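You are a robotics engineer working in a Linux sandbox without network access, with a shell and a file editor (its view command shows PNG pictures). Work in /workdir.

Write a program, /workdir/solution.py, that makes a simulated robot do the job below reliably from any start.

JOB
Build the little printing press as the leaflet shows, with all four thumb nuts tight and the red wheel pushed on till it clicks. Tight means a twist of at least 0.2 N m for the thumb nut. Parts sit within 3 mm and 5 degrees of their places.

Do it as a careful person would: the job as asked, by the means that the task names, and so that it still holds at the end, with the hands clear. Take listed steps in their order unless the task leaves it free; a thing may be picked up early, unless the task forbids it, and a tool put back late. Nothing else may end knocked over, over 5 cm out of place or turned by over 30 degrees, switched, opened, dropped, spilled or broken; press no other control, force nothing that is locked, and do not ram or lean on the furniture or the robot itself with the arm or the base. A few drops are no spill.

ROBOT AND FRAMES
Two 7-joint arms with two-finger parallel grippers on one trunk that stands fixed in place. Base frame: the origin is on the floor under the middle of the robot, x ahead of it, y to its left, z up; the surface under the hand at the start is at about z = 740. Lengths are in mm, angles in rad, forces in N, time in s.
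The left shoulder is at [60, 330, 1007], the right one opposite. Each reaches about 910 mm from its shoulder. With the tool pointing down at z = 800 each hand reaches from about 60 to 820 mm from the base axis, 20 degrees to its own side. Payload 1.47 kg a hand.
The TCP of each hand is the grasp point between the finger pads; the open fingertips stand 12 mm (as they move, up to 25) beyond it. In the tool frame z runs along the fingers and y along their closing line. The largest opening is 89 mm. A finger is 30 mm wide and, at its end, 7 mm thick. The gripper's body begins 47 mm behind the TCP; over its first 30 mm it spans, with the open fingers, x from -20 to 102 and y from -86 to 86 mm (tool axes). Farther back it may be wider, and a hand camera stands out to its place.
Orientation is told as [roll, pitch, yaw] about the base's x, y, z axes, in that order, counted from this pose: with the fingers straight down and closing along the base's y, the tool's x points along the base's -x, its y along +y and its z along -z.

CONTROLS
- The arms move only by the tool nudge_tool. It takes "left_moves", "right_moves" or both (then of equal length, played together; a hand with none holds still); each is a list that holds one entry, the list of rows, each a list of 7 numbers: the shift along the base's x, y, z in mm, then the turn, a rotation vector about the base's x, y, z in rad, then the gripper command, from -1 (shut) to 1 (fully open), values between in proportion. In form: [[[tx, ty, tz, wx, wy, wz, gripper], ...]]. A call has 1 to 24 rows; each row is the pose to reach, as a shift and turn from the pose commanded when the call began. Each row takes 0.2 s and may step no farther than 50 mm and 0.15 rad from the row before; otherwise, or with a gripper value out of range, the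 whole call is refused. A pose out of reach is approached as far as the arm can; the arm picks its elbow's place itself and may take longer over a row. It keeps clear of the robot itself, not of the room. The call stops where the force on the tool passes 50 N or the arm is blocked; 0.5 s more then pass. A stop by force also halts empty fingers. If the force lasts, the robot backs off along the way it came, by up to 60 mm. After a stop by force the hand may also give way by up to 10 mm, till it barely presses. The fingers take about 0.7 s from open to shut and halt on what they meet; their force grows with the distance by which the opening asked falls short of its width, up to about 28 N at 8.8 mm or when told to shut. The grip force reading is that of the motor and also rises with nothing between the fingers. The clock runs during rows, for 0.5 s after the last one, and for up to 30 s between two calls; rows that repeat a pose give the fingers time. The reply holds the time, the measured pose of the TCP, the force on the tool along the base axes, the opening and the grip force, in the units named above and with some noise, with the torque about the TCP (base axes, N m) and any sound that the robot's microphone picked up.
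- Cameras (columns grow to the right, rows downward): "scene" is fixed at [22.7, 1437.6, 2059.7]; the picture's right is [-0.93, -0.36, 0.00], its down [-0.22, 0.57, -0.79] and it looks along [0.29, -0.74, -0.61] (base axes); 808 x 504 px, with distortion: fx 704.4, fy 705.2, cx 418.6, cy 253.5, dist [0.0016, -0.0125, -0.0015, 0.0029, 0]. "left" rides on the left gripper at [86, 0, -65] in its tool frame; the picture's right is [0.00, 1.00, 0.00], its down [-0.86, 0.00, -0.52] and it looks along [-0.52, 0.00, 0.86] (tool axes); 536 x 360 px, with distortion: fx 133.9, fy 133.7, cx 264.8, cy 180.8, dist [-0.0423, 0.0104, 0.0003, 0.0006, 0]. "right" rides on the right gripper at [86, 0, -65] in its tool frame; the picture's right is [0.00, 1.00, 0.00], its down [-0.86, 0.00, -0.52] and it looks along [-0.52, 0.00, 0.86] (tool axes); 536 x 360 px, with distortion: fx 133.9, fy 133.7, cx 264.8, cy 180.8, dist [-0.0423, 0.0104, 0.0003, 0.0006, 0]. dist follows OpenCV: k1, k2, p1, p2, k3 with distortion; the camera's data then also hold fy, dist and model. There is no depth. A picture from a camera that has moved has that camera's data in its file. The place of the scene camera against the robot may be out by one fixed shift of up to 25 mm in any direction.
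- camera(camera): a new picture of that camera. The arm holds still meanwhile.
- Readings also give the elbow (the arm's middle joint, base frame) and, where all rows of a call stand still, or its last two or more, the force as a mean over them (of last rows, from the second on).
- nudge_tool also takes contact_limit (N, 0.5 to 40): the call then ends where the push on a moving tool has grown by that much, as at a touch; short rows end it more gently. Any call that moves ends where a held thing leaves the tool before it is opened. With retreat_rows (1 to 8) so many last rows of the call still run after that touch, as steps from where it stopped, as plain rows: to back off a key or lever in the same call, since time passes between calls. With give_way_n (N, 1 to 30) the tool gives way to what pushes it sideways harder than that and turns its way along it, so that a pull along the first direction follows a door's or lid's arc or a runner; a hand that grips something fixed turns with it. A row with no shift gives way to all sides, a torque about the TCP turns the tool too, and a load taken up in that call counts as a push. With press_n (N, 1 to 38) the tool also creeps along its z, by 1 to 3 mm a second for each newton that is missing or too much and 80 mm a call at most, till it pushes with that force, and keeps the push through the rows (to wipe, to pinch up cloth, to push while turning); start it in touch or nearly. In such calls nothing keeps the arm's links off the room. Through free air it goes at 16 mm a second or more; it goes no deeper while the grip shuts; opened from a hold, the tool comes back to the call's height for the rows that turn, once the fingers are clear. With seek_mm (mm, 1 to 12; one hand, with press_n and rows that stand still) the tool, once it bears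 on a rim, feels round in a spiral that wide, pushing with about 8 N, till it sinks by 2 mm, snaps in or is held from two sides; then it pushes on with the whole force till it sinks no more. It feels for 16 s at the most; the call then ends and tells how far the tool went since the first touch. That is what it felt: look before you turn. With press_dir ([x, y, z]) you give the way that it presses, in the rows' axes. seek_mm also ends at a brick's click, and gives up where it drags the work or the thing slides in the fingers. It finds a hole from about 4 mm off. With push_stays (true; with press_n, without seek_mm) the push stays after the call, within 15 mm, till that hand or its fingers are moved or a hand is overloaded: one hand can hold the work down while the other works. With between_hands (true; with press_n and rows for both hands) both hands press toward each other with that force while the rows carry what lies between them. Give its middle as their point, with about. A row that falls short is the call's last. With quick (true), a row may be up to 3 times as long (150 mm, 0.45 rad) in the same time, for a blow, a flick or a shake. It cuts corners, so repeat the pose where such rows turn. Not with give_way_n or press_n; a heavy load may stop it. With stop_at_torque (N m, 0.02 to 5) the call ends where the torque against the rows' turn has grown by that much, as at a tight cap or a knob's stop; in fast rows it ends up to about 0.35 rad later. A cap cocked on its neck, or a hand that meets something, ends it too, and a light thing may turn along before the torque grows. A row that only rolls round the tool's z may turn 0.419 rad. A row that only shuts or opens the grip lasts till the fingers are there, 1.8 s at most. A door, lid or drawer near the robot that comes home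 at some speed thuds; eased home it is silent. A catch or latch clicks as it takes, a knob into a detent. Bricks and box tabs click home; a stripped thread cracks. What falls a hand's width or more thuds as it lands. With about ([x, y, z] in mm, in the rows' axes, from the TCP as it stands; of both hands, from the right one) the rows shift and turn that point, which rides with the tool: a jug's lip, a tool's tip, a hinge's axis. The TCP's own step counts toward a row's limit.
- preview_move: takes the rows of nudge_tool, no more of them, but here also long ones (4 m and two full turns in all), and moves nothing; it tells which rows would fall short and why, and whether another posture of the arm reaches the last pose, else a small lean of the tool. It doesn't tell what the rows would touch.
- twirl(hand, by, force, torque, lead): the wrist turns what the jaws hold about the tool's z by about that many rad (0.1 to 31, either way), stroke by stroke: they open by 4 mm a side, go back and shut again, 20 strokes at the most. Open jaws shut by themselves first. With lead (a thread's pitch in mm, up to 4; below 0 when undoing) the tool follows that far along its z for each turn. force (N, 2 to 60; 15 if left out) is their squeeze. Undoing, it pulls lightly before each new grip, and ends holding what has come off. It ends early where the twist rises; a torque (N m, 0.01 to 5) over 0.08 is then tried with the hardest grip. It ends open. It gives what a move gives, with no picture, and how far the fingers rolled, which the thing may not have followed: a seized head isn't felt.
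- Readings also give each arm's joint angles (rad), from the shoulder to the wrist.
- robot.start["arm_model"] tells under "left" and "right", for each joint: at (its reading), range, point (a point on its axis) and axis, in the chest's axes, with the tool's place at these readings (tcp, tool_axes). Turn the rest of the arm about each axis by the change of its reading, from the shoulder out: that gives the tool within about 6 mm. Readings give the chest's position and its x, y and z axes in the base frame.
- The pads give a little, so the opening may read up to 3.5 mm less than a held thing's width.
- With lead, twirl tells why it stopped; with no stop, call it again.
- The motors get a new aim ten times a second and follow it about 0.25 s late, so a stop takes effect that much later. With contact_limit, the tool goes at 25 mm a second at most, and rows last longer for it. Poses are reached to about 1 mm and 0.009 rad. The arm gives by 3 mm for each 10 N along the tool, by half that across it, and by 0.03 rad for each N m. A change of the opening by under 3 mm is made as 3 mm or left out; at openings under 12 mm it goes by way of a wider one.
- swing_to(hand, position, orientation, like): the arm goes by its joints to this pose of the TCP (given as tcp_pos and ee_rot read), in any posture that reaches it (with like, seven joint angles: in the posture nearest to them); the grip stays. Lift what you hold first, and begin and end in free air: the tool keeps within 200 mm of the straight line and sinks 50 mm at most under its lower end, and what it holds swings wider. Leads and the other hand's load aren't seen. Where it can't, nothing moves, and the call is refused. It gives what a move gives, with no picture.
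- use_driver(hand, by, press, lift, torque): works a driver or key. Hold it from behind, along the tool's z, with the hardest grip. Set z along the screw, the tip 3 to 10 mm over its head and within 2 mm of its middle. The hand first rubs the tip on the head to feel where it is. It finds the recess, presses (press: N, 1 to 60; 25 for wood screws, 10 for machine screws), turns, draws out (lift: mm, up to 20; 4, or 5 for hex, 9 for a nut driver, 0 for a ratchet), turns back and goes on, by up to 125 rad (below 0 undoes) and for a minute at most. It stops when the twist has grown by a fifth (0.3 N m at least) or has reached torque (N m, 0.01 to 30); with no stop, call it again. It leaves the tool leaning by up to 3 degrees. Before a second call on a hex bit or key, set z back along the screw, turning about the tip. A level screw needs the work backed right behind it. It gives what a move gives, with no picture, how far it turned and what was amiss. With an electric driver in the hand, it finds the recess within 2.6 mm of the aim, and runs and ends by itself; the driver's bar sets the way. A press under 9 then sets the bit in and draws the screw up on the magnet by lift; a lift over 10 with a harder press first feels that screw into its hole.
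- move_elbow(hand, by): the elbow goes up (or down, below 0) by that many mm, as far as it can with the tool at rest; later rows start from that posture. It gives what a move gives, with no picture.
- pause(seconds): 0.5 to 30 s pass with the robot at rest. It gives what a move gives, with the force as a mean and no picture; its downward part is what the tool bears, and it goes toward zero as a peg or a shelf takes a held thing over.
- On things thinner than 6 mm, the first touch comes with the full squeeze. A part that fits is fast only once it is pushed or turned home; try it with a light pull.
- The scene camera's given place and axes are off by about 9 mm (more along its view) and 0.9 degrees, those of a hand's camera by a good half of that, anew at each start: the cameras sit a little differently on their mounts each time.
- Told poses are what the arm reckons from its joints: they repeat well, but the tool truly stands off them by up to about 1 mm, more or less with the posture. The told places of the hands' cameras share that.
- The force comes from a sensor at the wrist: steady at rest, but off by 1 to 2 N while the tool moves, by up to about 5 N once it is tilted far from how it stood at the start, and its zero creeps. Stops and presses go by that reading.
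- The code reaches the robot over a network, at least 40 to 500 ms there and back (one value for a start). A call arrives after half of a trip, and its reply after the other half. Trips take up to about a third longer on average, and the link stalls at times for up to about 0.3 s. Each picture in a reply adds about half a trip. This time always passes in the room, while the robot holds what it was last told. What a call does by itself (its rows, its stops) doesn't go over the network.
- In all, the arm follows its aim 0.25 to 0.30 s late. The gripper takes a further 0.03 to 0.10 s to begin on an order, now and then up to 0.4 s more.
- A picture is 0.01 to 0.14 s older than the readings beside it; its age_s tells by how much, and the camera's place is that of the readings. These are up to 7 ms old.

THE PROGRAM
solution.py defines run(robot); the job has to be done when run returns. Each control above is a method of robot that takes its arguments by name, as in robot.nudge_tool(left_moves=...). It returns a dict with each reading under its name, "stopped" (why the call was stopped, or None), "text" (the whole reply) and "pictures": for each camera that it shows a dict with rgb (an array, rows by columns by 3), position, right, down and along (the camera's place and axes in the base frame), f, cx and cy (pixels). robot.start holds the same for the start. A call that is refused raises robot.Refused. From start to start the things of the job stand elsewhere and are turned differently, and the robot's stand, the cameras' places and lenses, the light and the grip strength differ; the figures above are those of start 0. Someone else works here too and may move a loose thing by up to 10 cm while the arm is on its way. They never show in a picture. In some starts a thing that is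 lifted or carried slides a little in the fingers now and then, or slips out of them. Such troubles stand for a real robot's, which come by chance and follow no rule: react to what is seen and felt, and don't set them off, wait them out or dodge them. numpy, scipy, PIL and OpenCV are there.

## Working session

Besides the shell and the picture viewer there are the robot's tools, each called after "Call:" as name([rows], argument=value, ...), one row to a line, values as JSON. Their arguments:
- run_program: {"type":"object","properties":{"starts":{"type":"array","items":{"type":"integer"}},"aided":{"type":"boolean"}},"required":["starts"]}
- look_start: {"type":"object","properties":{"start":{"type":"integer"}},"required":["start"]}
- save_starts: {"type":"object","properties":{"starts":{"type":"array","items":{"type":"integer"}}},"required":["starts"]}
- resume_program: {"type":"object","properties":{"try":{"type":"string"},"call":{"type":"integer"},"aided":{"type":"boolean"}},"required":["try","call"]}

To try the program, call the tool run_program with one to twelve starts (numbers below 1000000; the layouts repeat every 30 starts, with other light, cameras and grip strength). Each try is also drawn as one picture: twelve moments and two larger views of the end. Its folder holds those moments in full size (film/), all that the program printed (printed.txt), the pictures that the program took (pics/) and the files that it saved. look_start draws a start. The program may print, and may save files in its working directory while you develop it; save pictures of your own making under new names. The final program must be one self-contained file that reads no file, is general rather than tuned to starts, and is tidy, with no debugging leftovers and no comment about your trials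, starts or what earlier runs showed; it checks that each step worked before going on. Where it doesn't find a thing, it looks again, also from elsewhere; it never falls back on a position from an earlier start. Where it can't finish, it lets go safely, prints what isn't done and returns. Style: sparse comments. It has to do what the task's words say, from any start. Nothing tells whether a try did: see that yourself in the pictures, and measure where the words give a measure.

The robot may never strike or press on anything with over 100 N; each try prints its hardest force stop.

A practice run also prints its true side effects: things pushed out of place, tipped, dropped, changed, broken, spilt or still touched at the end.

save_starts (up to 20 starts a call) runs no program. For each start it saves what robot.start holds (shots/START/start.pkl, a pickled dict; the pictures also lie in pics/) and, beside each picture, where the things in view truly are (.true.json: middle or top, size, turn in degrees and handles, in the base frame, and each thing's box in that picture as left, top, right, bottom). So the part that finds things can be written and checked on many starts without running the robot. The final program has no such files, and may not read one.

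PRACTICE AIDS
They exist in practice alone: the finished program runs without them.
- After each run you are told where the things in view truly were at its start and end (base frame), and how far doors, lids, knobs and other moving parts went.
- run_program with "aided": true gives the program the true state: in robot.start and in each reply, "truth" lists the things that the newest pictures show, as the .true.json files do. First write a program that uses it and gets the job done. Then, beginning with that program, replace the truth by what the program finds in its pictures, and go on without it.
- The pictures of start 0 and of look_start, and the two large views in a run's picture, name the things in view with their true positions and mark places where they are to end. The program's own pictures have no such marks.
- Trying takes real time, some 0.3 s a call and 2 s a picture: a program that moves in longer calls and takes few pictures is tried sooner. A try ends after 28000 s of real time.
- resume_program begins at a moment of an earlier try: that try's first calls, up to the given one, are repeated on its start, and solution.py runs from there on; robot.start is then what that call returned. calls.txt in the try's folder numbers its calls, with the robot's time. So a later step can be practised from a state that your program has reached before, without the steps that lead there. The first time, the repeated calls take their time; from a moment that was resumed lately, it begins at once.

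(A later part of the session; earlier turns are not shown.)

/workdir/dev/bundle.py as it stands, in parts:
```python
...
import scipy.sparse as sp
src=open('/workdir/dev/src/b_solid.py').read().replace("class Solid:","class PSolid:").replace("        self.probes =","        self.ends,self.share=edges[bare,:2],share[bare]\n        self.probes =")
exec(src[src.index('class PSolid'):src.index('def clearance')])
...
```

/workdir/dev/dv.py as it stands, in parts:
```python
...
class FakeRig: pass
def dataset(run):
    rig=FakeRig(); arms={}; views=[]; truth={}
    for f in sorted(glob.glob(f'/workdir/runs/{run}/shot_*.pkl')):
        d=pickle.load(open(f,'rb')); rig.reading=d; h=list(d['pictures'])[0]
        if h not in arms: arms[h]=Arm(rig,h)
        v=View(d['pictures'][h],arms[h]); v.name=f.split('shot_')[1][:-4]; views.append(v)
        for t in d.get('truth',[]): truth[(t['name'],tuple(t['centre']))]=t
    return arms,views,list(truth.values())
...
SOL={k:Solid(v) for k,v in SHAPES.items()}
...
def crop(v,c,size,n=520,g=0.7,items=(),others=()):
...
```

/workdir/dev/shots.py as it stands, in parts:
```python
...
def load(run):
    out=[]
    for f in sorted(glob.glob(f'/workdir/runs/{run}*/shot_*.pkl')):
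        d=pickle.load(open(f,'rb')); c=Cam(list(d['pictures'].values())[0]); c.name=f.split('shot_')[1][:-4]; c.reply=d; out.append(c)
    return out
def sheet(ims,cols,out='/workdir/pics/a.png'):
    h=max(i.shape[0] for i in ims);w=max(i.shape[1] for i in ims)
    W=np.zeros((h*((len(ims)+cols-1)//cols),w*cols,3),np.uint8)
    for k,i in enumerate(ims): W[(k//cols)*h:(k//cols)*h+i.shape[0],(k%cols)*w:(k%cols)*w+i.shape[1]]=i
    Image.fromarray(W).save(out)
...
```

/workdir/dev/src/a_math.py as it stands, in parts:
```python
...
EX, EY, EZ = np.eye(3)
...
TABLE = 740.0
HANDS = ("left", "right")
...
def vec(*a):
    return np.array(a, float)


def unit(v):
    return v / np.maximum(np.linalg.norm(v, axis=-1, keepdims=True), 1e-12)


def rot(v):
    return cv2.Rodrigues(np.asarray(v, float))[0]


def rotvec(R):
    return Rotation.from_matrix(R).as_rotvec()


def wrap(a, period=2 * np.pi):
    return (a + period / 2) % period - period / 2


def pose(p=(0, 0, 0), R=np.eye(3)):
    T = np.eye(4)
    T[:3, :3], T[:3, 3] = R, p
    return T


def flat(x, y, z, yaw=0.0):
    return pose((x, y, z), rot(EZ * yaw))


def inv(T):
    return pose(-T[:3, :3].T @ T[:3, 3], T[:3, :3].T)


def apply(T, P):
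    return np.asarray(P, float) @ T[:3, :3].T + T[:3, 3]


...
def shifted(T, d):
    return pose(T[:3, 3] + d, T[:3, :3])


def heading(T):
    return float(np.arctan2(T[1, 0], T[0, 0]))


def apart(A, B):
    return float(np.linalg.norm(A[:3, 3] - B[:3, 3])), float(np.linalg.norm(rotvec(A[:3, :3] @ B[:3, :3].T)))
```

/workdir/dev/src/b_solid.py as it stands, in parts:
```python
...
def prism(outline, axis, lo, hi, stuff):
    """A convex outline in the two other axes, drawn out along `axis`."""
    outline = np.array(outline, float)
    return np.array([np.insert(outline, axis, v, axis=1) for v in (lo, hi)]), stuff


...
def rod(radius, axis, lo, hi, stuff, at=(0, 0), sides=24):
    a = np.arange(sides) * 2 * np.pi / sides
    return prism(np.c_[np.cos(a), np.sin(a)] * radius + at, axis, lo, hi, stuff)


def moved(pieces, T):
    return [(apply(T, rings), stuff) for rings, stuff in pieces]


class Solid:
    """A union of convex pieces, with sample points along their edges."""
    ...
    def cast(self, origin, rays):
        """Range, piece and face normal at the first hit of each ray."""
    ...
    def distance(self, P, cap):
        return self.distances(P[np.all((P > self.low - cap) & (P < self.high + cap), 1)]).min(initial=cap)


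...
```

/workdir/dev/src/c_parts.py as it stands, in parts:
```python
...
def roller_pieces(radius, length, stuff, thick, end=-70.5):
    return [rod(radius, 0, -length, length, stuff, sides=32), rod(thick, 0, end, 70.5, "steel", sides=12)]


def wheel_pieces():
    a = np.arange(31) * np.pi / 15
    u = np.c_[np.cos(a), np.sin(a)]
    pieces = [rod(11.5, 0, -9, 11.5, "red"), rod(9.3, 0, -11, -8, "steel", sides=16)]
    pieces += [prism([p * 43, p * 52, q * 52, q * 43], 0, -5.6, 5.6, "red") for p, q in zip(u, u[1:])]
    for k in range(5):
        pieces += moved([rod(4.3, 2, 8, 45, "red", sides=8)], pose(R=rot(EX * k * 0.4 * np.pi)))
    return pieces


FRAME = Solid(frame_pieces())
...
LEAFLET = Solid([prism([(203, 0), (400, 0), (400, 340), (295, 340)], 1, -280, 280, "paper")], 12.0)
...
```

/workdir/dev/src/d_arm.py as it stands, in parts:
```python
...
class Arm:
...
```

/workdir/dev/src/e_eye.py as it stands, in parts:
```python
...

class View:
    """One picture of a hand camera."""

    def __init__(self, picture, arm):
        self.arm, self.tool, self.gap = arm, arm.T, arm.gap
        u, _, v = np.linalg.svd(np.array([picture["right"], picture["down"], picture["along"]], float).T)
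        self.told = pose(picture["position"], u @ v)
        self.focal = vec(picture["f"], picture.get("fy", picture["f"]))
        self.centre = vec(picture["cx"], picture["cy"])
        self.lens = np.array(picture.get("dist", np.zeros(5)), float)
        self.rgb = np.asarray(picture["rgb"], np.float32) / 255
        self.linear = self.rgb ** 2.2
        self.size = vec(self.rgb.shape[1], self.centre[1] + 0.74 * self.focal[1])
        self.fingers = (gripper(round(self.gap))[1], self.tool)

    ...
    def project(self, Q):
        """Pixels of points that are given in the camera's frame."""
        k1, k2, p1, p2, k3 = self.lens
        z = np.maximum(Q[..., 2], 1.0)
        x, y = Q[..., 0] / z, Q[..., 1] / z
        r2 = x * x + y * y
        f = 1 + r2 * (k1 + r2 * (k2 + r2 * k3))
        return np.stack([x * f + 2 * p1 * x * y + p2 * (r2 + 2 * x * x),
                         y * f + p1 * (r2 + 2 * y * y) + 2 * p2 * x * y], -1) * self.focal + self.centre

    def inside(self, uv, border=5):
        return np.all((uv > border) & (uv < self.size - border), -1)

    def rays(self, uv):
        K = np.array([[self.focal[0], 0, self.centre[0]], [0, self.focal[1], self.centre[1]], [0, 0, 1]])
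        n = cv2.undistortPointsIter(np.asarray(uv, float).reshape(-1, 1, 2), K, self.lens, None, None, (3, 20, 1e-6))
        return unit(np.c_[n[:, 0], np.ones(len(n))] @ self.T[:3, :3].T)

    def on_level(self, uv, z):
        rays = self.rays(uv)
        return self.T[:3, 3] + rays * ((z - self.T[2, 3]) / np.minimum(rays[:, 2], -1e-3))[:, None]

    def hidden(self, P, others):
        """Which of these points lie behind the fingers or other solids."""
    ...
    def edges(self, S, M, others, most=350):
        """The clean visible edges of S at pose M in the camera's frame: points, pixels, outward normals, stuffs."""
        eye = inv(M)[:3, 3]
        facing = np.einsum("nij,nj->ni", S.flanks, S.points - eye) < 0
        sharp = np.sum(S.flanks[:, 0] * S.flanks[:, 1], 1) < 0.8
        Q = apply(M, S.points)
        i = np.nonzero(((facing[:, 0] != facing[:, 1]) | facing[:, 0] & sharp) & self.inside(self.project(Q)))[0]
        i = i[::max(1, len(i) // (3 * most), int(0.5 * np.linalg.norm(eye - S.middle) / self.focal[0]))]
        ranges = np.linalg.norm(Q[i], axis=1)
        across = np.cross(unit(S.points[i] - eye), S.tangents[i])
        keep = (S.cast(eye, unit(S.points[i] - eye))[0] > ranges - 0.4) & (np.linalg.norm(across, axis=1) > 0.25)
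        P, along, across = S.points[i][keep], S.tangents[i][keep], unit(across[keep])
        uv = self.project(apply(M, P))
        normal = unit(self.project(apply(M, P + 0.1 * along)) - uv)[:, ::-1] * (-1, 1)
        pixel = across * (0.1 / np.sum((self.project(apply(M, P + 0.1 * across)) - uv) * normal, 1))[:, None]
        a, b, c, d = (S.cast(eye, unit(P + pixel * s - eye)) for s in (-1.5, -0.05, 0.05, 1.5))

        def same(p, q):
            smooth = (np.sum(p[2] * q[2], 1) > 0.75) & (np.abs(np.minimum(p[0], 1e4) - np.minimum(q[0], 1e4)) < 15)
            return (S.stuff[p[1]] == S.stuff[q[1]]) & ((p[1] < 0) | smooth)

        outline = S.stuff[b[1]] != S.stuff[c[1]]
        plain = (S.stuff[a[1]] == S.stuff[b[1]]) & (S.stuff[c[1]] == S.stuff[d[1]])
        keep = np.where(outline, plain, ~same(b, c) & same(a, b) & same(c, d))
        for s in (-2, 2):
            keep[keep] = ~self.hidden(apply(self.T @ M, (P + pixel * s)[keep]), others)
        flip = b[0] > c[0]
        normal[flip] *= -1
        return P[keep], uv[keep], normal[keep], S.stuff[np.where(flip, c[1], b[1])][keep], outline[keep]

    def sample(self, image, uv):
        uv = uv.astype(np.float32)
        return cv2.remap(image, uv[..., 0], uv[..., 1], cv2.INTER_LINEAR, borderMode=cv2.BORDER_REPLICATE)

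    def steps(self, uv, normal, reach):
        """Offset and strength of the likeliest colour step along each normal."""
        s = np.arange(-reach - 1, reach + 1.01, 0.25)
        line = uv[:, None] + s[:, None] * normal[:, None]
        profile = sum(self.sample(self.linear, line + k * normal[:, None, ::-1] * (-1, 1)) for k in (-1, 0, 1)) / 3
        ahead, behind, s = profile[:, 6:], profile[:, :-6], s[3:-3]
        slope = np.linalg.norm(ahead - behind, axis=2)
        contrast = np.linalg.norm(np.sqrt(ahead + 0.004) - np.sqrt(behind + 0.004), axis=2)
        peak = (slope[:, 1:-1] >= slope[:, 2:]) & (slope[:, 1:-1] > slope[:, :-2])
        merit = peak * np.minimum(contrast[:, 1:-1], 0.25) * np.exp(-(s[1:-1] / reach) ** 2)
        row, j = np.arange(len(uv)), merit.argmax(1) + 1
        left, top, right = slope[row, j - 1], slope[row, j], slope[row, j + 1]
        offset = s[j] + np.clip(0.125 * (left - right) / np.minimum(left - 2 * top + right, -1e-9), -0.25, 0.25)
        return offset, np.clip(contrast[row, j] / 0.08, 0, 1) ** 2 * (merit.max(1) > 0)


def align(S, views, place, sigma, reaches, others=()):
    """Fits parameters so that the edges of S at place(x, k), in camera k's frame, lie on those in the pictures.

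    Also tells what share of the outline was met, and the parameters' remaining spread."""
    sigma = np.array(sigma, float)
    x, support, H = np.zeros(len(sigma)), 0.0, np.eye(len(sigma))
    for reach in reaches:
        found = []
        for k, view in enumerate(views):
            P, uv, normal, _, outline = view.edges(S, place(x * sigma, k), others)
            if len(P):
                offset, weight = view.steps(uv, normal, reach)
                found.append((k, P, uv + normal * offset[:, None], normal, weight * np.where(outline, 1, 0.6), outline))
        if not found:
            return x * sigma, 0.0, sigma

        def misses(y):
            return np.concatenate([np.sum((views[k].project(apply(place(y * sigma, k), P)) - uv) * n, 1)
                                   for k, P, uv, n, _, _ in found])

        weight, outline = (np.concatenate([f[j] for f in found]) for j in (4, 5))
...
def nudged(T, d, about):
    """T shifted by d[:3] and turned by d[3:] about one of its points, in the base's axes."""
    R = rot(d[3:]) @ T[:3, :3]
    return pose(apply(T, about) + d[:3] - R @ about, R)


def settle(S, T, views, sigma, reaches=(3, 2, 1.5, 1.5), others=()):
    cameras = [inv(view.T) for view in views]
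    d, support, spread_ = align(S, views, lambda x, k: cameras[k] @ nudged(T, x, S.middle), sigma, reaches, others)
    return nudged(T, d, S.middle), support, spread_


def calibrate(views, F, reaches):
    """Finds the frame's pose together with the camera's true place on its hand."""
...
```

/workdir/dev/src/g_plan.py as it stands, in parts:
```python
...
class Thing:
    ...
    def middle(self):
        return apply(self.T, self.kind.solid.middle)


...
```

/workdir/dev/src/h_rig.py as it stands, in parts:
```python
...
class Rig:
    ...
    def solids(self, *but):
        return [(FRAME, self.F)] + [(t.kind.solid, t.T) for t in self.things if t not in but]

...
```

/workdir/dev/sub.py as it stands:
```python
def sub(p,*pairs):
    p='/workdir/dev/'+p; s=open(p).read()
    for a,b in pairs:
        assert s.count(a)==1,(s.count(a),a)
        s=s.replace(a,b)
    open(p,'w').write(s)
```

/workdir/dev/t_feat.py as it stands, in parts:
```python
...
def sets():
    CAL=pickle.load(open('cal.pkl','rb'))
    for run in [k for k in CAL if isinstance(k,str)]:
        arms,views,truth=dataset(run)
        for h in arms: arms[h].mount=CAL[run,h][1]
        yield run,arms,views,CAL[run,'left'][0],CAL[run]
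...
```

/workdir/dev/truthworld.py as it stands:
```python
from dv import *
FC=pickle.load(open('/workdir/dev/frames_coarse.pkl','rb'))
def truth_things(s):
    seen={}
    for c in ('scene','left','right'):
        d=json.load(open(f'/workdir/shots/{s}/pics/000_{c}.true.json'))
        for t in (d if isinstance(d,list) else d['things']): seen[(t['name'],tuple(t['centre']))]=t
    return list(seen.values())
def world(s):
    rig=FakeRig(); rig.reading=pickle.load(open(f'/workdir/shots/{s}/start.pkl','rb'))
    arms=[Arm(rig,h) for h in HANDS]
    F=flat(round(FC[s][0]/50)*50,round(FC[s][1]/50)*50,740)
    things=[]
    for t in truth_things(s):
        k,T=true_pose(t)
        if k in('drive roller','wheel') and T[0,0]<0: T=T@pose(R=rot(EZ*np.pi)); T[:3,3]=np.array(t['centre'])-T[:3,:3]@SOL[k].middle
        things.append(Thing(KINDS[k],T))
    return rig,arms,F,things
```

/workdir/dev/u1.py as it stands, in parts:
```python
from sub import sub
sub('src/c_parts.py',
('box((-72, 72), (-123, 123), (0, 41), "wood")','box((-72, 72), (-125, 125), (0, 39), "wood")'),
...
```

```bash
cd /workdir/dev; export OMP_NUM_THREADS=1 OPENBLAS_NUM_THREADS=1; cat > u2.py <<'E'
from sub import sub
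sub('src/c_parts.py',
('''    return [rod(radius, 0, -length, length, stuff, sides=32), rod(thick, 0, end, 70.5, "steel", sides=12)]''',
 '''    return [rod(thick, 0, end, 70.5, "steel", sides=12), rod(radius, 0, -length, length, stuff, sides=32)]'''),
('''    pieces += [prism([p * 43, p * 52, q * 52, q * 43], 0, -5.6, 5.6, "red") for p, q in zip(u, u[1:])]
    for k in range(5):
        pieces += moved([rod(4.3, 2, 8, 45, "red", sides=8)], pose(R=rot(EX * k * 0.4 * np.pi)))
    return pieces''','''    return pieces + [prism([p * 43, p * 52, q * 52, q * 43], 0, -5.6, 5.6, "red") for p, q in zip(u, u[1:])]'''),
)
sub('src/b_solid.py',('''def moved(pieces, T):
    return [(apply(T, rings), stuff) for rings, stuff in pieces]


''',''))
sub('src/e_eye.py',
('''        r2 = x * x + y * y
''','''        r2 = np.minimum(x * x + y * y, 6.5)
'''),
('''    def inside(self, uv, border=5):
        return np.all((uv > border) & (uv < self.size - border), -1)

    def rays(self, uv):
        K = np.array([[self.focal[0], 0, self.centre[0]], [0, self.focal[1], self.centre[1]], [0, 0, 1]])
        n = cv2.undistortPointsIter(np.asarray(uv, float).reshape(-1, 1, 2), K, self.lens, None, None, (3, 20, 1e-6))
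        return unit(np.c_[n[:, 0], np.ones(len(n))] @ self.T[:3, :3].T)

    def on_level(self, uv, z):
        rays = self.rays(uv)
        return self.T[:3, 3] + rays * ((z - self.T[2, 3]) / np.minimum(rays[:, 2], -1e-3))[:, None]
''','''    def pixels(self, P):
        return self.project(apply(inv(self.T), P))

    def inside(self, uv, border=5):
        return np.all((uv > border) & (uv < self.size - border), -1)

    def density(self, P):
        """Pixels per square millimetre at these points, as the camera faces them; nil outside the picture."""
        Q = apply(inv(self.T), P)
        return self.inside(self.project(Q)) * self.focal.prod() / np.sum(Q ** 2, -1)

    @functools.cached_property
    def odds(self):
        """For each stuff, the log odds that a pixel shows it."""
        q = np.log(cv2.GaussianBlur(self.rgb, (0, 0), 0.6) + 0.02)
        tone = np.dstack([q[..., 0] - q[..., 1], q[..., 2] - q[..., 1], q[..., 1]])
        uv = self.pixels(table_grid(12.0, TABLE)).reshape(-1, 2)
        table = np.median(self.sample(tone, uv[None, self.inside(uv)])[0], 0)
        tone -= table
        bare = np.exp(-np.sum((tone / np.float32([0.07, 0.2, 1])) ** 2, 2, keepdims=True))
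        small = cv2.resize(np.dstack([tone * bare, bare]), None, fx=0.25, fy=0.25, interpolation=cv2.INTER_AREA)
        small = cv2.GaussianBlur(small, (0, 0), 2.5) + 0.05 * cv2.GaussianBlur(small, (0, 0), 10)
        around = cv2.resize(small[..., :3] / (small[..., 3:] + 1e-3), tone.shape[1::-1])
        layer = np.tanh(np.dstack([tone - around, around[..., 2] + table[2] + 0.7]) @ TONES[:-1] + TONES[-1])
        p = {stuff: np.exp(layer @ np.float32(w[:-1]) + w[-1]) for stuff, w in STUFFS.items()}
        total = sum(p.values())
        return {stuff: np.clip(np.log(a / (0.6 * p["table"] + 0.04 * (total - a) + 1e-9)), -3, 3) for stuff, a in p.items()}

    def uncovered(self, solids):
        """A mask of the pixels that neither the gripper nor these solids fill."""
        mask = np.ones(self.rgb.shape[:2], np.float32)
        mask[int(self.size[1]):] = 0
        for S, T in [self.fingers, *solids]:
            for rings, _ in S.pieces:
                Q = apply(inv(self.T) @ T, rings.reshape(-1, 3))
                a, b = Q[Q[:, 2] > 5, None], Q[Q[:, 2] <= 5]
                if len(a):
                    cuts = a + (b - a) * (a[..., 2:] - 5) / (a[..., 2:] - b[:, 2:])
                    paint(mask, self.project(np.vstack([a[:, 0], cuts.reshape(-1, 3)])), 0)
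        return mask
'''),
('''        self.rgb = np.asarray(picture["rgb"], np.float32) / 255
        self.linear = self.rgb ** 2.2
        self.size = vec(self.rgb.shape[1], self.centre[1] + 0.74 * self.focal[1])
''','''        self.rgb = np.asarray(picture["rgb"][:int(self.centre[1] + 0.74 * self.focal[1])], np.float32) / 255
        self.linear = self.rgb ** 2.2
        self.size = vec(*self.rgb.shape[1::-1])
'''),
('''        mask[int(self.size[1]):] = 0
''',''),
('''class View:''','''def table_grid(step, z):
    return np.stack(np.meshgrid(np.arange(300, 910, step), np.arange(-770, 600, step), [z], indexing="ij"), -1)[:, :, 0]


def paint(image, points, value):
    cv2.fillConvexPoly(image, cv2.convexHull(np.round(points * 8).astype(np.int32)), value, cv2.LINE_8, 3)


class View:'''),
('''    def sample(self, image, uv):
        uv = uv.astype(np.float32)
        return cv2.remap(image, uv[..., 0], uv[..., 1], cv2.INTER_LINEAR, borderMode=cv2.BORDER_REPLICATE)

    def steps(self, uv, normal, reach):
        """Offset and strength of the likeliest colour step along each normal."""''','''    def sample(self, image, uv, border=cv2.BORDER_REPLICATE):
        uv = uv.astype(np.float32)
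        return cv2.remap(image, uv[..., 0], uv[..., 1], cv2.INTER_LINEAR, borderMode=border)

    def steps(self, uv, normal, stuff, outline, reach):
        """Offset and strength of the likeliest colour step along each normal; an outline has its stuff within."""'''),
('''        merit = peak * np.minimum(contrast[:, 1:-1], 0.25) * np.exp(-(s[1:-1] / reach) ** 2)
''','''        fitting = np.full(contrast.shape, 0.6 if reach <= 4 else 0.0)
        for name in STUFFS.keys() & set(stuff[outline]):
            i = outline & (stuff == name)
            within, beyond = (self.sample(self.odds[name], line[i, 3:-3] + d * normal[i, None]) for d in (-1.3, 1.3))
            fitting[i] = np.clip(0.45 + 0.1 * within + 0.15 * (within - beyond), 0.1, 1) * (name != "wood")
        merit = peak * (np.minimum(contrast, 0.2) * fitting * np.exp(-(s / reach) ** 2))[:, 1:-1]
'''),
('''np.clip(contrast[row, j] / 0.08, 0, 1) ** 2 * (merit.max(1) > 0)''','''np.clip(contrast[row, j] / 0.08, 0, 1) ** 2 * fitting[row, j] * (merit.max(1) > 0)'''),
('''            P, uv, normal, _, outline = view.edges(S, place(x * sigma, k), others)
            if len(P):
                offset, weight = view.steps(uv, normal, reach)
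                found.append((k, P, uv + normal * offset[:, None], normal, weight * np.where(outline, 1, 0.6), outline))''',
'''            P, uv, normal, stuff, outline = view.edges(S, place(x * sigma, k), others)
            if len(P):
                offset, weight = view.steps(uv, normal, stuff, outline, reach)
                found.append((k, P, uv + normal * offset[:, None], normal, weight, outline))'''),
('''        return P[keep], uv[keep], normal[keep], S.stuff[np.where(flip, c[1], b[1])][keep], outline[keep]''',
'''        stuff = S.stuff[np.where(flip, c[1], b[1])]
        keep &= stuff != "wood"
        return P[keep], uv[keep], normal[keep], stuff[keep], outline[keep]'''),
(''' * (name != "wood")''',''),
)
E
python u2.py; cat > src/f_find.py <<'E'


# ---------------------------------------------------------------- finding things

def likeness(S, T, views, others):
    """The mean odds of the right colours over what should show of S at T, and how many pixels that is."""
    aims = S.low + (S.high - S.low) * (np.arange(500)[:, None] * vec(0.8192, 0.6710, 0.5497) % 1)
    total = count = 1e-6
    for view in views:
        eye = apply(inv(T), view.T[:3, 3])
        rays = unit(aims - eye)
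        reach, piece, _ = S.cast(eye, rays)
        P, stuff = apply(T, eye + rays[piece >= 0] * reach[piece >= 0, None]), S.stuff[piece[piece >= 0]]
        area = np.abs(unit(S.middle - eye)) @ ((S.high - S.low).prod() / (S.high - S.low))
        weight = view.density(P) * ~view.hidden(P, others) * area / len(aims)
        for name in STUFFS.keys() & set(stuff):
            i = stuff == name
            total += view.sample(view.odds[name], view.pixels(P[None, i]))[0] @ weight[i]
            count += weight[i].sum()
    return total / count, count


def match(S, poses, views, masks, reach, step):
    """That one of the poses, shifted along the table by up to `reach`, whose silhouettes cover the best colours."""
    centre = apply(poses[0], S.middle)
    n, m = int(1.5 * S.radius / step) + 1, int(reach / step)
    line = np.arange(-n - m, n + m + 1) * step
    grid = centre + np.stack(np.meshgrid(line, line, [0], indexing="ij"), -1)[:, :, 0]
    stuffs = sorted(STUFFS.keys() & set(S.stuff))
    ends = np.cumsum([2 * rings.shape[1] for rings, _ in S.pieces])[:-1]
    scores = np.zeros((len(poses), 2 * m + 1, 2 * m + 1))
    for view, mask in zip(views, masks):
        eye, uv = view.T[:3, 3], view.pixels(grid)
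        maps = [view.sample(view.odds[stuff] * mask, uv, cv2.BORDER_CONSTANT) for stuff in stuffs]
        weight = (eye[2] - centre[2]) / np.linalg.norm(eye - centre) ** 2
        for score, T in zip(scores, poses):
            P = apply(T, S.corners)
            P = eye + (P - eye) * (eye[2] - centre[2]) / np.maximum(eye[2] - P[:, 2:], 10)
            canvas = np.zeros((2 * n + 1,) * 2, np.uint8)
            for points, stuff in zip(np.split((P - centre)[:, 1::-1] / step + n, ends), S.stuff):
                paint(canvas, points, stuffs.index(stuff) + 1 if stuff in stuffs else 0)
            for k, image in enumerate(maps):
                score += weight * cv2.matchTemplate(image, np.float32(canvas == k + 1), cv2.TM_CCORR)
    k, i, j = np.unravel_index(scores.argmax(), scores.shape)
    return shifted(poses[k], vec(i - m, j - m, 0) * step)


def best_views(S, T, views, others, most=6):
    P = apply(T, S.probes[::len(S.probes) // 25])
    worth = [np.sum(view.density(P) * ~view.hidden(P, others)) for view in views]
    return [views[k] for k in np.argsort(worth)[::-1][:most] if worth[k] > 0.1 * max(worth)]


def turned(S, T, angles):
    return [nudged(T, vec(0, 0, 0, 0, 0, a), S.middle) for a in angles]


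def locate(S, poses, views, masks, reach):
    """A coarse match, then a finer one about it."""
    step = max(S.radius / 18, 1.5)
    T = match(S, poses, views, masks, reach, step)
    return match(S, turned(S, T, np.radians([0, -8, -4, 4, 8])), views, masks, 2 * step, step / 2)


def peaks(stuff, z, size, views, masks):
    """Places at this height where the pictures agree on a colour, the likeliest first."""
    grid = table_grid(3.0, z)
    total, seen = 0.0, 0.0
    for view, mask in zip(views, masks):
        uv, weight = view.pixels(grid), np.sqrt(view.density(grid))
        total += weight * view.sample(view.odds[stuff] * mask, uv)
        seen += weight * view.sample(mask, uv)
    score = cv2.GaussianBlur(total / (seen + 0.25 * np.sqrt(len(views))), (0, 0), size / 3 / 4)
    while score.max() > 0.15:
        place = grid.reshape(-1, 3)[score.argmax()]
        score[np.linalg.norm(grid - place, axis=2) < 1.3 * size] = 0
        yield place
E
cat > t_fr.py <<'E'
from truthworld import *
from t_feat import sets
for s in range(30):
    rig=FakeRig(); rig.reading=pickle.load(open(f'/workdir/shots/{s}/start.pkl','rb'))
    V=[View(rig.reading['pictures'][h],Arm(rig,h)) for h in HANDS]; t0=time.time()
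    M=[v.uncovered([]) for v in V]; p=next(peaks('green',TABLE+70,120,V,M))
    F=locate(FRAME,turned(FRAME,flat(p[0],p[1],TABLE),np.radians(range(-80,90,10))),V,M,90)
    F0=flat(round(FC[s][0]/50)*50,round(FC[s][1]/50)*50,740)
    print(s,(p-F0[:3,3])[:2],(F-F0)[:2,3],round(np.degrees(heading(F)),1),np.round(likeness(FRAME,F,V,[]),2),round(time.time()-t0,2))
E
python t_fr.py
```

```text
0 [-50. -28.] [-0.25 -0.86] 0.0 [   2.21 5423.94] 0.15
1 [-47. -23.] [-1.77  4.14] 0.0 [   2.36 6666.49] 0.14
2 [-50. -30.] [-0.25 -2.86] 0.0 [   2.15 4542.74] 0.15
3 [-44. -34.] [5.75 2.18] 0.0 [   2.07 4079.55] 0.14
4 [ 73. -29.] [0.64 2.66] 0.0 [   2.47 5616.28] 0.15
5 [-47. -32.] [ 2.75 -4.86] 0.0 [   2.24 4731.31] 0.14
6 [ 73. -47.] [  0.64 -10.82] 0.0 [   2.05 4371.11] 0.14
7 [-47. -43.] [ 2.75 -2.3 ] 0.0 [   2.19 4173.51] 0.14
8 [-47. -29.] [-1.77 -1.86] 0.0 [   2.18 4503.  ] 0.14
9 [-47. -17.] [ 2.75 -7.95] 0.0 [   2.2  4967.99] 0.14
10 [-44. -33.] [-3.3  -1.34] 0.0 [   2.01 4768.24] 0.14
11 [-41. -31.] [4.23 5.18] 0.0 [   2.16 4991.62] 0.14
12 [50. 38.] [-4.27 -7.23] 0.0 [   2.15 3788.57] 0.13
13 [ 64. -41.] [ 0.68 -0.3 ] 0.0 [   2.27 5420.17] 0.14
14 [-50. -38.] [-0.25 -1.82] 0.0 [   2.09 5923.39] 0.14
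15 [-44. -37.] [-3.3  -0.82] 0.0 [   2.36 5484.37] 0.13
16 [-44.   0.] [1.23 9.05] 0.0 [   2.01 4998.21] 0.14
17 [-50. -27.] [-0.25 -4.39] 0.0 [   2.13 5349.32] 0.14
18 [-47.  19.] [ 2.75 -3.61] 0.0 [   1.84 4734.44] 0.14
19 [47. 36.] [-7.27 -0.18] 0.0 [   2.35 4776.46] 0.14
20 [-50. -22.] [-0.25  0.61] 0.0 [   2.09 6810.16] 0.14
21 [55. 35.] [-12.84  -5.7 ] 0.0 [   1.82 4974.82] 0.14
22 [-44. -11.] [1.23 2.57] 0.0 [   2.38 4801.58] 0.14
23 [64. 36.] [ 5.21 -4.7 ] 0.0 [   2.11 5096.19] 0.14
24 [-50. -32.] [-0.25 -0.34] 0.0 [   2.01 4732.17] 0.14
25 [-44. -17.] [-3.3   1.09] 0.0 [   2.31 5650.94] 0.14
26 [-38. -26.] [7.23 5.66] 0.0 [   2.42 5019.29] 0.14
27 [-47. -25.] [-1.77 -2.39] 0.0 [   2.36 5802.26] 0.14
28 [-41. -24.] [4.23 3.14] 0.0 [   2.22 4626.36] 0.14
29 [-41.  -6.] [4.23 3.05] 0.0 [   2.36 5090.42] 0.14
```

```bash
cd /workdir/dev; export OMP_NUM_THREADS=1 OPENBLAS_NUM_THREADS=1; cat > t_cal2.py <<'E'
from truthworld import *
CAL=pickle.load(open('cal.pkl','rb')); out={}
for run in [k for k in CAL if isinstance(k,str)][int(sys.argv[1])::2]:
    arms,views,truth=dataset(run); s=int(run.split('start')[1])
    F0=flat(round(FC[s][0]/50)*50,round(FC[s][1]/50)*50,740); F=F0@flat(-9,8,0,0.03)
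    for h in ('right','left'):
        V=[v for v in views if v.arm.hand==h and 'start' not in v.name]; t0=time.time()
        G,sup,x=calibrate(V,F,(14,10,8,6,4,3)); G,sup,x=calibrate(V,G,(2,1.5,1.5))
        m=arms[h].mount; out[run,h]=(G,m)
        print(s,h,(G-F0)[:3,3],round(heading(G),4),round(sup,2),'per view',np.abs(x[12:].reshape(-1,6)).max(0)*[1,1,1,1e3,1e3,1e3],'mount',m[:3,3].round(1),(rotvec(m[:3,:3])*1e3).round(),'vs old',np.round(np.array(apart(m,CAL[run,h][1]))*[1,1e3],1),round(time.time()-t0,1))
pickle.dump(out,open(f'cal2_{sys.argv[1]}.pkl','wb'))
E
python t_cal2.py 0 > o0.txt & python t_cal2.py 1 > o1.txt; wait; cat o0.txt o1.txt
```

```text
0 right [-0.55  0.57 -0.  ] 0.001 0.75 per view [0.13 0.04 0.12 0.14 0.46 0.43] mount [ 1.9 -2.2 -5.7] [-11.  -1.  -6.] vs old [2.6 9.8] 1.0
0 left [0.18 0.32 0.05] 0.0001 0.76 per view [0.16 0.16 0.19 0.39 0.33 0.58] mount [-1.2 -1.6 -5.1] [-2.  4. -3.] vs old [0.1 0.2] 1.2
12 right [-0.6   0.33 -0.02] 0.0003 0.8 per view [0.1  0.07 0.16 0.4  0.56 0.28] mount [-0.5  0.6 -4.5] [ 1.  6. -8.] vs old [0.1 0.4] 1.2
12 left [0.16 0.26 0.05] -0.0001 0.77 per view [0.13 0.19 0.24 0.66 0.58 0.49] mount [1.6 1.2 6.7] [-7. -3. -3.] vs old [0.1 0.4] 1.1
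18 right [-1.38  0.98 -0.01] 0.0014 0.77 per view [0.26 0.25 0.37 0.74 1.19 0.72] mount [ 2.3 -0.7 -9.4] [ 6.  8. -1.] vs old [0.2 0.7] 1.2
18 left [ 0.36 -0.06 -0.01] -0.0014 0.71 per view [0.13 0.15 0.23 0.71 0.56 0.42] mount [ -4.6  -1.  -10.9] [-2. -1.  4.] vs old [0.2 1. ] 1.2
22 right [-0.09 -0.26 -0.02] -0.0005 0.68 per view [0.06 0.11 0.09 0.48 0.27 0.34] mount [ -4.3   1.5 -10.4] [ 2. -4.  4.] vs old [0.1 0.1] 1.2
22 left [ 0.52 -0.14  0.03] -0.0007 0.59 per view [0.13 0.14 0.11 0.38 0.15 0.34] mount [-6.7 -3.8  0.4] [ 2.  2. -3.] vs old [0.1 0.4] 1.2
4 right [-0.94  0.21  0.  ] -0.002 0.71 per view [0.21 0.15 0.36 0.68 1.13 0.42] mount [-0.7 -5.   4. ] [  1. -11.   5.] vs old [0.1 0.6] 1.2
4 left [0.6  0.53 0.03] 0.0002 0.68 per view [0.14 0.13 0.12 0.2  0.22 0.35] mount [ 1.2 -2.5 -8.2] [ 3.  1. -9.] vs old [0.3 1.2] 1.2
7 right [-0.17  0.01  0.05] -0.0004 0.63 per view [0.17 0.05 0.07 0.14 0.55 0.42] mount [ 0.2 -5.9 10.9] [-5.  2. -6.] vs old [0.1 0.5] 1.0
7 left [0.63 0.64 0.02] 0.0008 0.7 per view [0.13 0.17 0.17 0.35 0.59 0.53] mount [ 4.4  3.9 -3.3] [-3. -3.  5.] vs old [0.2 0.5] 1.3
1 right [-0.41  1.19  0.03] 0.0026 0.79 per view [0.22 0.19 0.39 0.2  1.14 1.07] mount [-6.4  0.3 -5.7] [ 5. -2.  6.] vs old [0.6 2.9] 1.3
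1 left [-0.03  0.02  0.12] 0.0002 0.73 per view [0.12 0.15 0.13 0.28 0.32 0.57] mount [ 2.4 -2.  -0.1] [-1. -1. -5.] vs old [0.2 0.7] 1.2
17 right [ 0.25 -0.03 -0.04] 0.001 0.71 per view [0.05 0.06 0.08 0.24 0.42 0.2 ] mount [  3.    1.9 -13.1] [3. 5. 1.] vs old [0.1 0.3] 1.2
17 left [ 0.25 -0.15  0.03] -0.0011 0.75 per view [0.14 0.06 0.11 0.45 0.3  0.28] mount [-4.   2.3  5. ] [-0. -3.  9.] vs old [0.1 0.5] 1.2
2 right [-1.95  0.71  0.03] -0.0016 0.79 per view [0.29 0.18 0.4  0.89 1.26 0.47] mount [0.4 0.1 1.6] [-7. -4. -5.] vs old [0.1 0.5] 1.2
2 left [-0.74 -0.11  0.  ] -0.0004 0.74 per view [0.12 0.22 0.13 0.37 0.44 0.71] mount [  5.3  -1.8 -11. ] [ 4. -6. -8.] vs old [6.  9.5] 1.2
28 right [-0.22  1.28  0.04] 0.0002 0.79 per view [0.15 0.15 0.08 0.35 0.49 0.33] mount [-2.   2.4  6. ] [4. 4. 6.] vs old [1.3 9.9] 1.2
28 left [-0.11  0.28  0.08] -0.0005 0.66 per view [0.11 0.16 0.16 0.51 0.45 0.43] mount [ 4.3 -7.4  2.8] [ 2. -3. -2.] vs old [0.1 0.2] 1.2
5 right [ 0.48  1.05 -0.03] 0.0012 0.74 per view [0.1  0.11 0.11 0.47 0.34 0.18] mount [-2.  -0.4 -3.9] [5. 8. 1.] vs old [0.1 0.2] 1.2
5 left [-0.66 -0.3   0.1 ] -0.0021 0.67 per view [0.23 0.2  0.22 0.25 0.73 0.56] mount [-2.7  0.4 -0.1] [ 1.  9. -4.] vs old [0.1 0.4] 1.2
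9 right [ 0.59  0.74 -0.02] 0.0002 0.77 per view [0.07 0.11 0.05 0.23 0.39 0.12] mount [  1.8  -3.5 -11.4] [ 4. -3. -4.] vs old [0.1 0.3] 1.2
9 left [0.97 0.66 0.01] 0.0006 0.67 per view [0.16 0.14 0.27 0.38 0.66 0.36] mount [2.6 3.6 2.1] [0. 8. 7.] vs old [0.1 0.3] 1.2
```

```bash
cd /workdir/dev; export OMP_NUM_THREADS=1 OPENBLAS_NUM_THREADS=1; python - <<'E'
import pickle
CAL=pickle.load(open('cal.pkl','rb'))
for k in (0,1): CAL.update(pickle.load(open(f'cal2_{k}.pkl','rb')))
pickle.dump(CAL,open('cal.pkl','wb'))
E
cat > t_find.py <<'E'
from dv import *
from t_feat import sets
INFO={'wheel':('red',40,6,1),'bed':('brown',90,16,1),'top roller':('rubber',40,8,1),'guide roller':('orange',18,8,2),'drive roller':('steel',36,8,1),'bridge':('black',20,0,2),'white bearing':('white',22,0,2),'thumb nut':('yellow',22,0,4),'bronze bearing':('bronze',22,0,2)}
def find(name,views,solids,most):
    S=SOL[name]; stuff,size,shelf,_=INFO[name]; z=TABLE+shelf-S.low[2]+S.middle[2]
    masks={v:v.uncovered(solids) for v in views}; found=[]
    for p in itertools.islice(peaks(stuff,z,size,views,masks.values()),40):
        if len(found)>=most: break
        if any(S.distance(apply(inv(f[0]),p[None]),10)<8 for f in found): continue
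        T=pose(p-S.middle); near=best_views(S,T,views,solids)
        if not near: continue
        yaws=np.radians(range(0,1 if name=='thumb nut' else 360 if name=='drive roller' else 180,12))
        T=locate(S,turned(S,T,yaws),near,[masks[v] for v in near],max(0.8*S.radius,14)); T0=T
        near=best_views(S,T,views,solids)
        sg=[3,3,1,.01,.01,.1] if not shelf else [3,3,4,.03,.03,.06] if name!='bed' else [4,4,6,.1,.1,.06]
        T,sup,_=settle(S,T,near,sg,(4,3,2,1.5) if name!='bed' else (8,5,3,2,1.5),solids)
        col,n=likeness(S,T,near,solids)
        flip=likeness(S,turned(S,T,[np.pi])[0],near,solids)[0]
        found.append((T,sup,col,n,flip,T0))
    return found
if __name__=='__main__':
  R=[]
  for run,arms,views,F,ref in list(sets())[int(sys.argv[1])::2]:
    V=[v for v in views if 'start' not in v.name]; solids=[(FRAME,F),(LEAFLET,F)]; t0=time.time()
    for name,(stuff,size,shelf,count) in INFO.items():
        found=find(name,V,solids,count+2); S=SOL[name]
        tr=[T for k,T,_,_ in ref if k==name]; hit=set()
        for T,sup,col,n,flip,T0 in found:
            d=[np.linalg.norm(apply(T,S.middle)-apply(G,S.middle)) for G in tr]; j=int(np.argmin(d)); ok=d[j]<12
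            dy=np.degrees(wrap(heading(T)-heading(tr[j]),np.pi)) if name!='thumb nut' else 0
            R.append((name,run,ok,sup,col,n,d[j],dy,col-flip,T[0,0],apply(T,S.middle)))
            if ok and j not in hit: hit.add(j); solids.append((S,T))
        if len(hit)<len(tr): print('MISSED',run,name,[tr[j][:3,3] for j in range(len(tr)) if j not in hit])
    print(run,round(time.time()-t0,1))
  pickle.dump(R,open(f'find{sys.argv[1]}.pkl','wb'))
E
cat > t_find2.py <<'E'
import pickle,numpy as np
np.set_printoptions(suppress=True,linewidth=200,precision=2)
R=pickle.load(open('find0.pkl','rb'))+pickle.load(open('find1.pkl','rb'))
for k in dict.fromkeys(r[0] for r in R):
    T=np.array([r[3:10] for r in R if r[0]==k and r[2]]); Fa=[r for r in R if r[0]==k and not r[2]]
    print(k,len(T),'sup',np.percentile(T[:,0],[0,50]),'col',np.percentile(T[:,1],[0,50]),'n',np.percentile(T[:,2],[0,50]).round(),'d',np.percentile(T[:,3],[50,100]),'yaw',np.percentile(abs(T[:,4]),[50,90,100]))
    if k in('wheel','drive roller'): print('   flip',T[:,5]*np.sign(T[:,6]))
    print('   false',len(Fa),[(r[1][-2:],round(r[3],2),round(r[4],1),r[10].round().tolist()) for r in sorted(Fa,key=lambda r:-r[3]-r[4]/3)[:3]])
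E
python t_find.py 0 > o0.txt & python t_find.py 1 > o1.txt; wait; cat o0.txt o1.txt; python t_find2.py | sed 's/np.float64//g'
```

```text
009_start0 7.5
011_start12 7.9
011_start18 7.9
MISSED 011_start22 guide roller [array([680.49, 347.1 , 756.51])]
011_start22 7.4
MISSED 011_start4 guide roller [array([622.34, 326.13, 757.02])]
011_start4 7.8
MISSED 011_start7 guide roller [array([691.3 , 282.46, 756.74])]
011_start7 7.7
009_start1 8.3
011_start17 7.8
011_start2 7.6
MISSED 011_start28 guide roller [array([684.22, 149.34, 757.19])]
011_start28 7.8
011_start5 7.9
MISSED 011_start9 guide roller [array([698.24, 341.93, 756.99])]
011_start9 7.8
wheel 16 sup [0.19 0.45] col [1.48 2.51] n [3127. 4361.] d [1.11 8.8 ] yaw [ 0.6   1.44 12.68]
   flip [ 0.19 -0.13 -0.13  0.15  0.15  0.04  0.08  0.09  0.13 -0.03  0.05  0.1  -0.12  0.04  0.04  0.1 ]
   false 16 [('t9', 0.09, (0.8), [881.0, -549.0, 798.0]), ('12', 0.08, (0.6), [251.0, 539.0, 796.0]), ('t9', 0.04, (0.6), [879.0, -392.0, 797.0])]
bed 13 sup [0.47 0.58] col [2.61 2.72] n [ 6736. 12101.] d [1.76 6.61] yaw [0.29 0.58 0.8 ]
   false 10 [('t5', 0.19, (2.1), [827.0, 605.0, 755.0]), ('28', 0.17, (2.1), [831.0, 561.0, 758.0]), ('t2', 0.23, (1.9), [850.0, 560.0, 758.0])]
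top roller 12 sup [0.59 0.65] col [2.3  2.49] n [4686. 5168.] d [1.71 2.37] yaw [0.27 0.5  0.52]
   false 24 [('18', 0.22, (2.7), [551.0, -769.0, 764.0]), ('18', 0.22, (2.4), [755.0, -762.0, 768.0]), ('t9', 0.08, (2.8), [556.0, -773.0, 766.0])]
guide roller 36 sup [0.51 0.58] col [2.45 2.56] n [1456. 1726.] d [0.66 2.04] yaw [0.25 0.42 0.85]
   false 2 [('t2', 0.08, (1.0), [290.0, 566.0, 758.0]), ('t2', 0.07, (1.0), [290.0, 565.0, 756.0])]
drive roller 12 sup [0.44 0.6 ] col [1.8 2.1] n [5175. 5599.] d [0.58 1.71] yaw [0.17 0.54 0.75]
   flip [0.54 0.48 0.41 0.39 0.44 0.43 0.45 0.47 0.43 0.4  0.45 0.56]
   false 24 [('t7', 0.38, (2.5), [946.0, -393.0, 767.0]), ('18', 0.23, (2.5), [318.0, -762.0, 767.0]), ('17', 0.08, (2.7), [561.0, -807.0, 765.0])]
bridge 24 sup [0.55 0.67] col [1.79 2.29] n [ 758. 1503.] d [0.36 2.01] yaw [0.04 0.29 0.44]
   false 12 [('17', 0.15, (2.7), [521.0, -798.0, 753.0]), ('17', 0.12, (2.7), [745.0, -797.0, 753.0]), ('18', 0.05, (2.7), [518.0, -756.0, 753.0])]
white bearing 24 sup [0.51 0.59] col [1.7  2.61] n [349. 687.] d [0.59 3.02] yaw [0.29 0.55 0.78]
   false 22 [('t5', 0.62, (3.0), [881.0, -429.0, 753.0]), ('t2', 0.35, (2.9), [855.0, -441.0, 754.0]), ('t7', 0.28, (2.7), [887.0, -399.0, 752.0])]
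thumb nut 48 sup [0.55 0.66] col [1.22 2.43] n [272. 473.] d [0.43 2.28] yaw [0. 0. 0.]
   false 22 [('17', 0.18, (2.1), [743.0, -374.0, 748.0]), ('t1', 0.3, (1.2), [446.0, -211.0, 748.0]), ('12', 0.34, (1.1), [592.0, 3.0, 749.0])]
bronze bearing 24 sup [0.4  0.63] col [0.97 2.18] n [276. 658.] d [0.49 2.76] yaw [0.35 0.9  1.69]
   false 23 [('17', 0.24, (2.1), [744.0, -374.0, 750.0]), ('t2', 0.06, (2.1), [852.0, 575.0, 750.0]), ('t9', 0.28, (1.4), [776.0, -336.0, 749.0])]
```

```bash
cd /workdir/dev; export OMP_NUM_THREADS=1 OPENBLAS_NUM_THREADS=1; cat > v2.py <<'E'
from dv import *
from t_feat import sets
R=pickle.load(open('find0.pkl','rb'))+pickle.load(open('find1.pkl','rb'))
for r in R:
    if r[0]=='wheel' and r[2]: print(r[1],np.round(r[3:10],2))
ims=[]
for run,arms,views,F,ref in sets():
    V=views[2:]
    if run=='011_start5':
        for v in best_views(SOL['white bearing'],flat(881,-429,740),V,[(FRAME,F)])[:4]: ims.append(crop(v,(881,-429,753),160,300))
    if run in('011_start18','011_start2','011_start12'):
        T=[T for k,T,_,_ in ref if k=='wheel'][0]
        for v in best_views(SOL['wheel'],T,V,[(FRAME,F)])[:4]: ims.append(crop(v,T[:3,3],150,300))
sheet(ims,4)
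E
python v2.py
```

```text
009_start0 [   0.5     2.47 4801.32    0.69    0.6     0.19    0.97]
011_start12 [   0.53    2.56 3127.09    0.93    0.23    0.13   -0.93]
011_start12 [   0.53    2.56 3127.      0.96    0.2     0.13   -0.93]
011_start18 [   0.5     2.6  3975.49    2.79    0.59    0.15    1.  ]
011_start18 [   0.5     2.6  3974.8     2.79    0.59    0.15    1.  ]
011_start22 [   0.44    2.56 5441.54    0.43    0.31    0.04    1.  ]
011_start4 [   0.44    2.58 5863.48    0.64    1.19    0.08    1.  ]
011_start7 [   0.45    2.47 4519.28    0.76    1.15    0.09    0.98]
009_start1 [   0.44    2.41 4359.89    1.35    1.07    0.13    0.92]
009_start1 [   0.19    1.48 4362.89    8.8   -12.68   -0.03    0.99]
011_start17 [   0.49    2.39 4350.27    1.38    1.27    0.05    0.91]
011_start2 [   0.5     2.55 4520.31    1.77    0.28    0.1     1.  ]
011_start28 [   0.45    2.58 4750.7     0.44   -0.38    0.12   -0.98]
011_start5 [   0.43    2.44 3858.27    1.25    0.61    0.04    0.99]
011_start5 [   0.43    2.44 3861.25    1.26    0.59    0.04    0.99]
011_start9 [   0.44    2.47 5617.34    0.28   -1.61    0.1     0.82]
```

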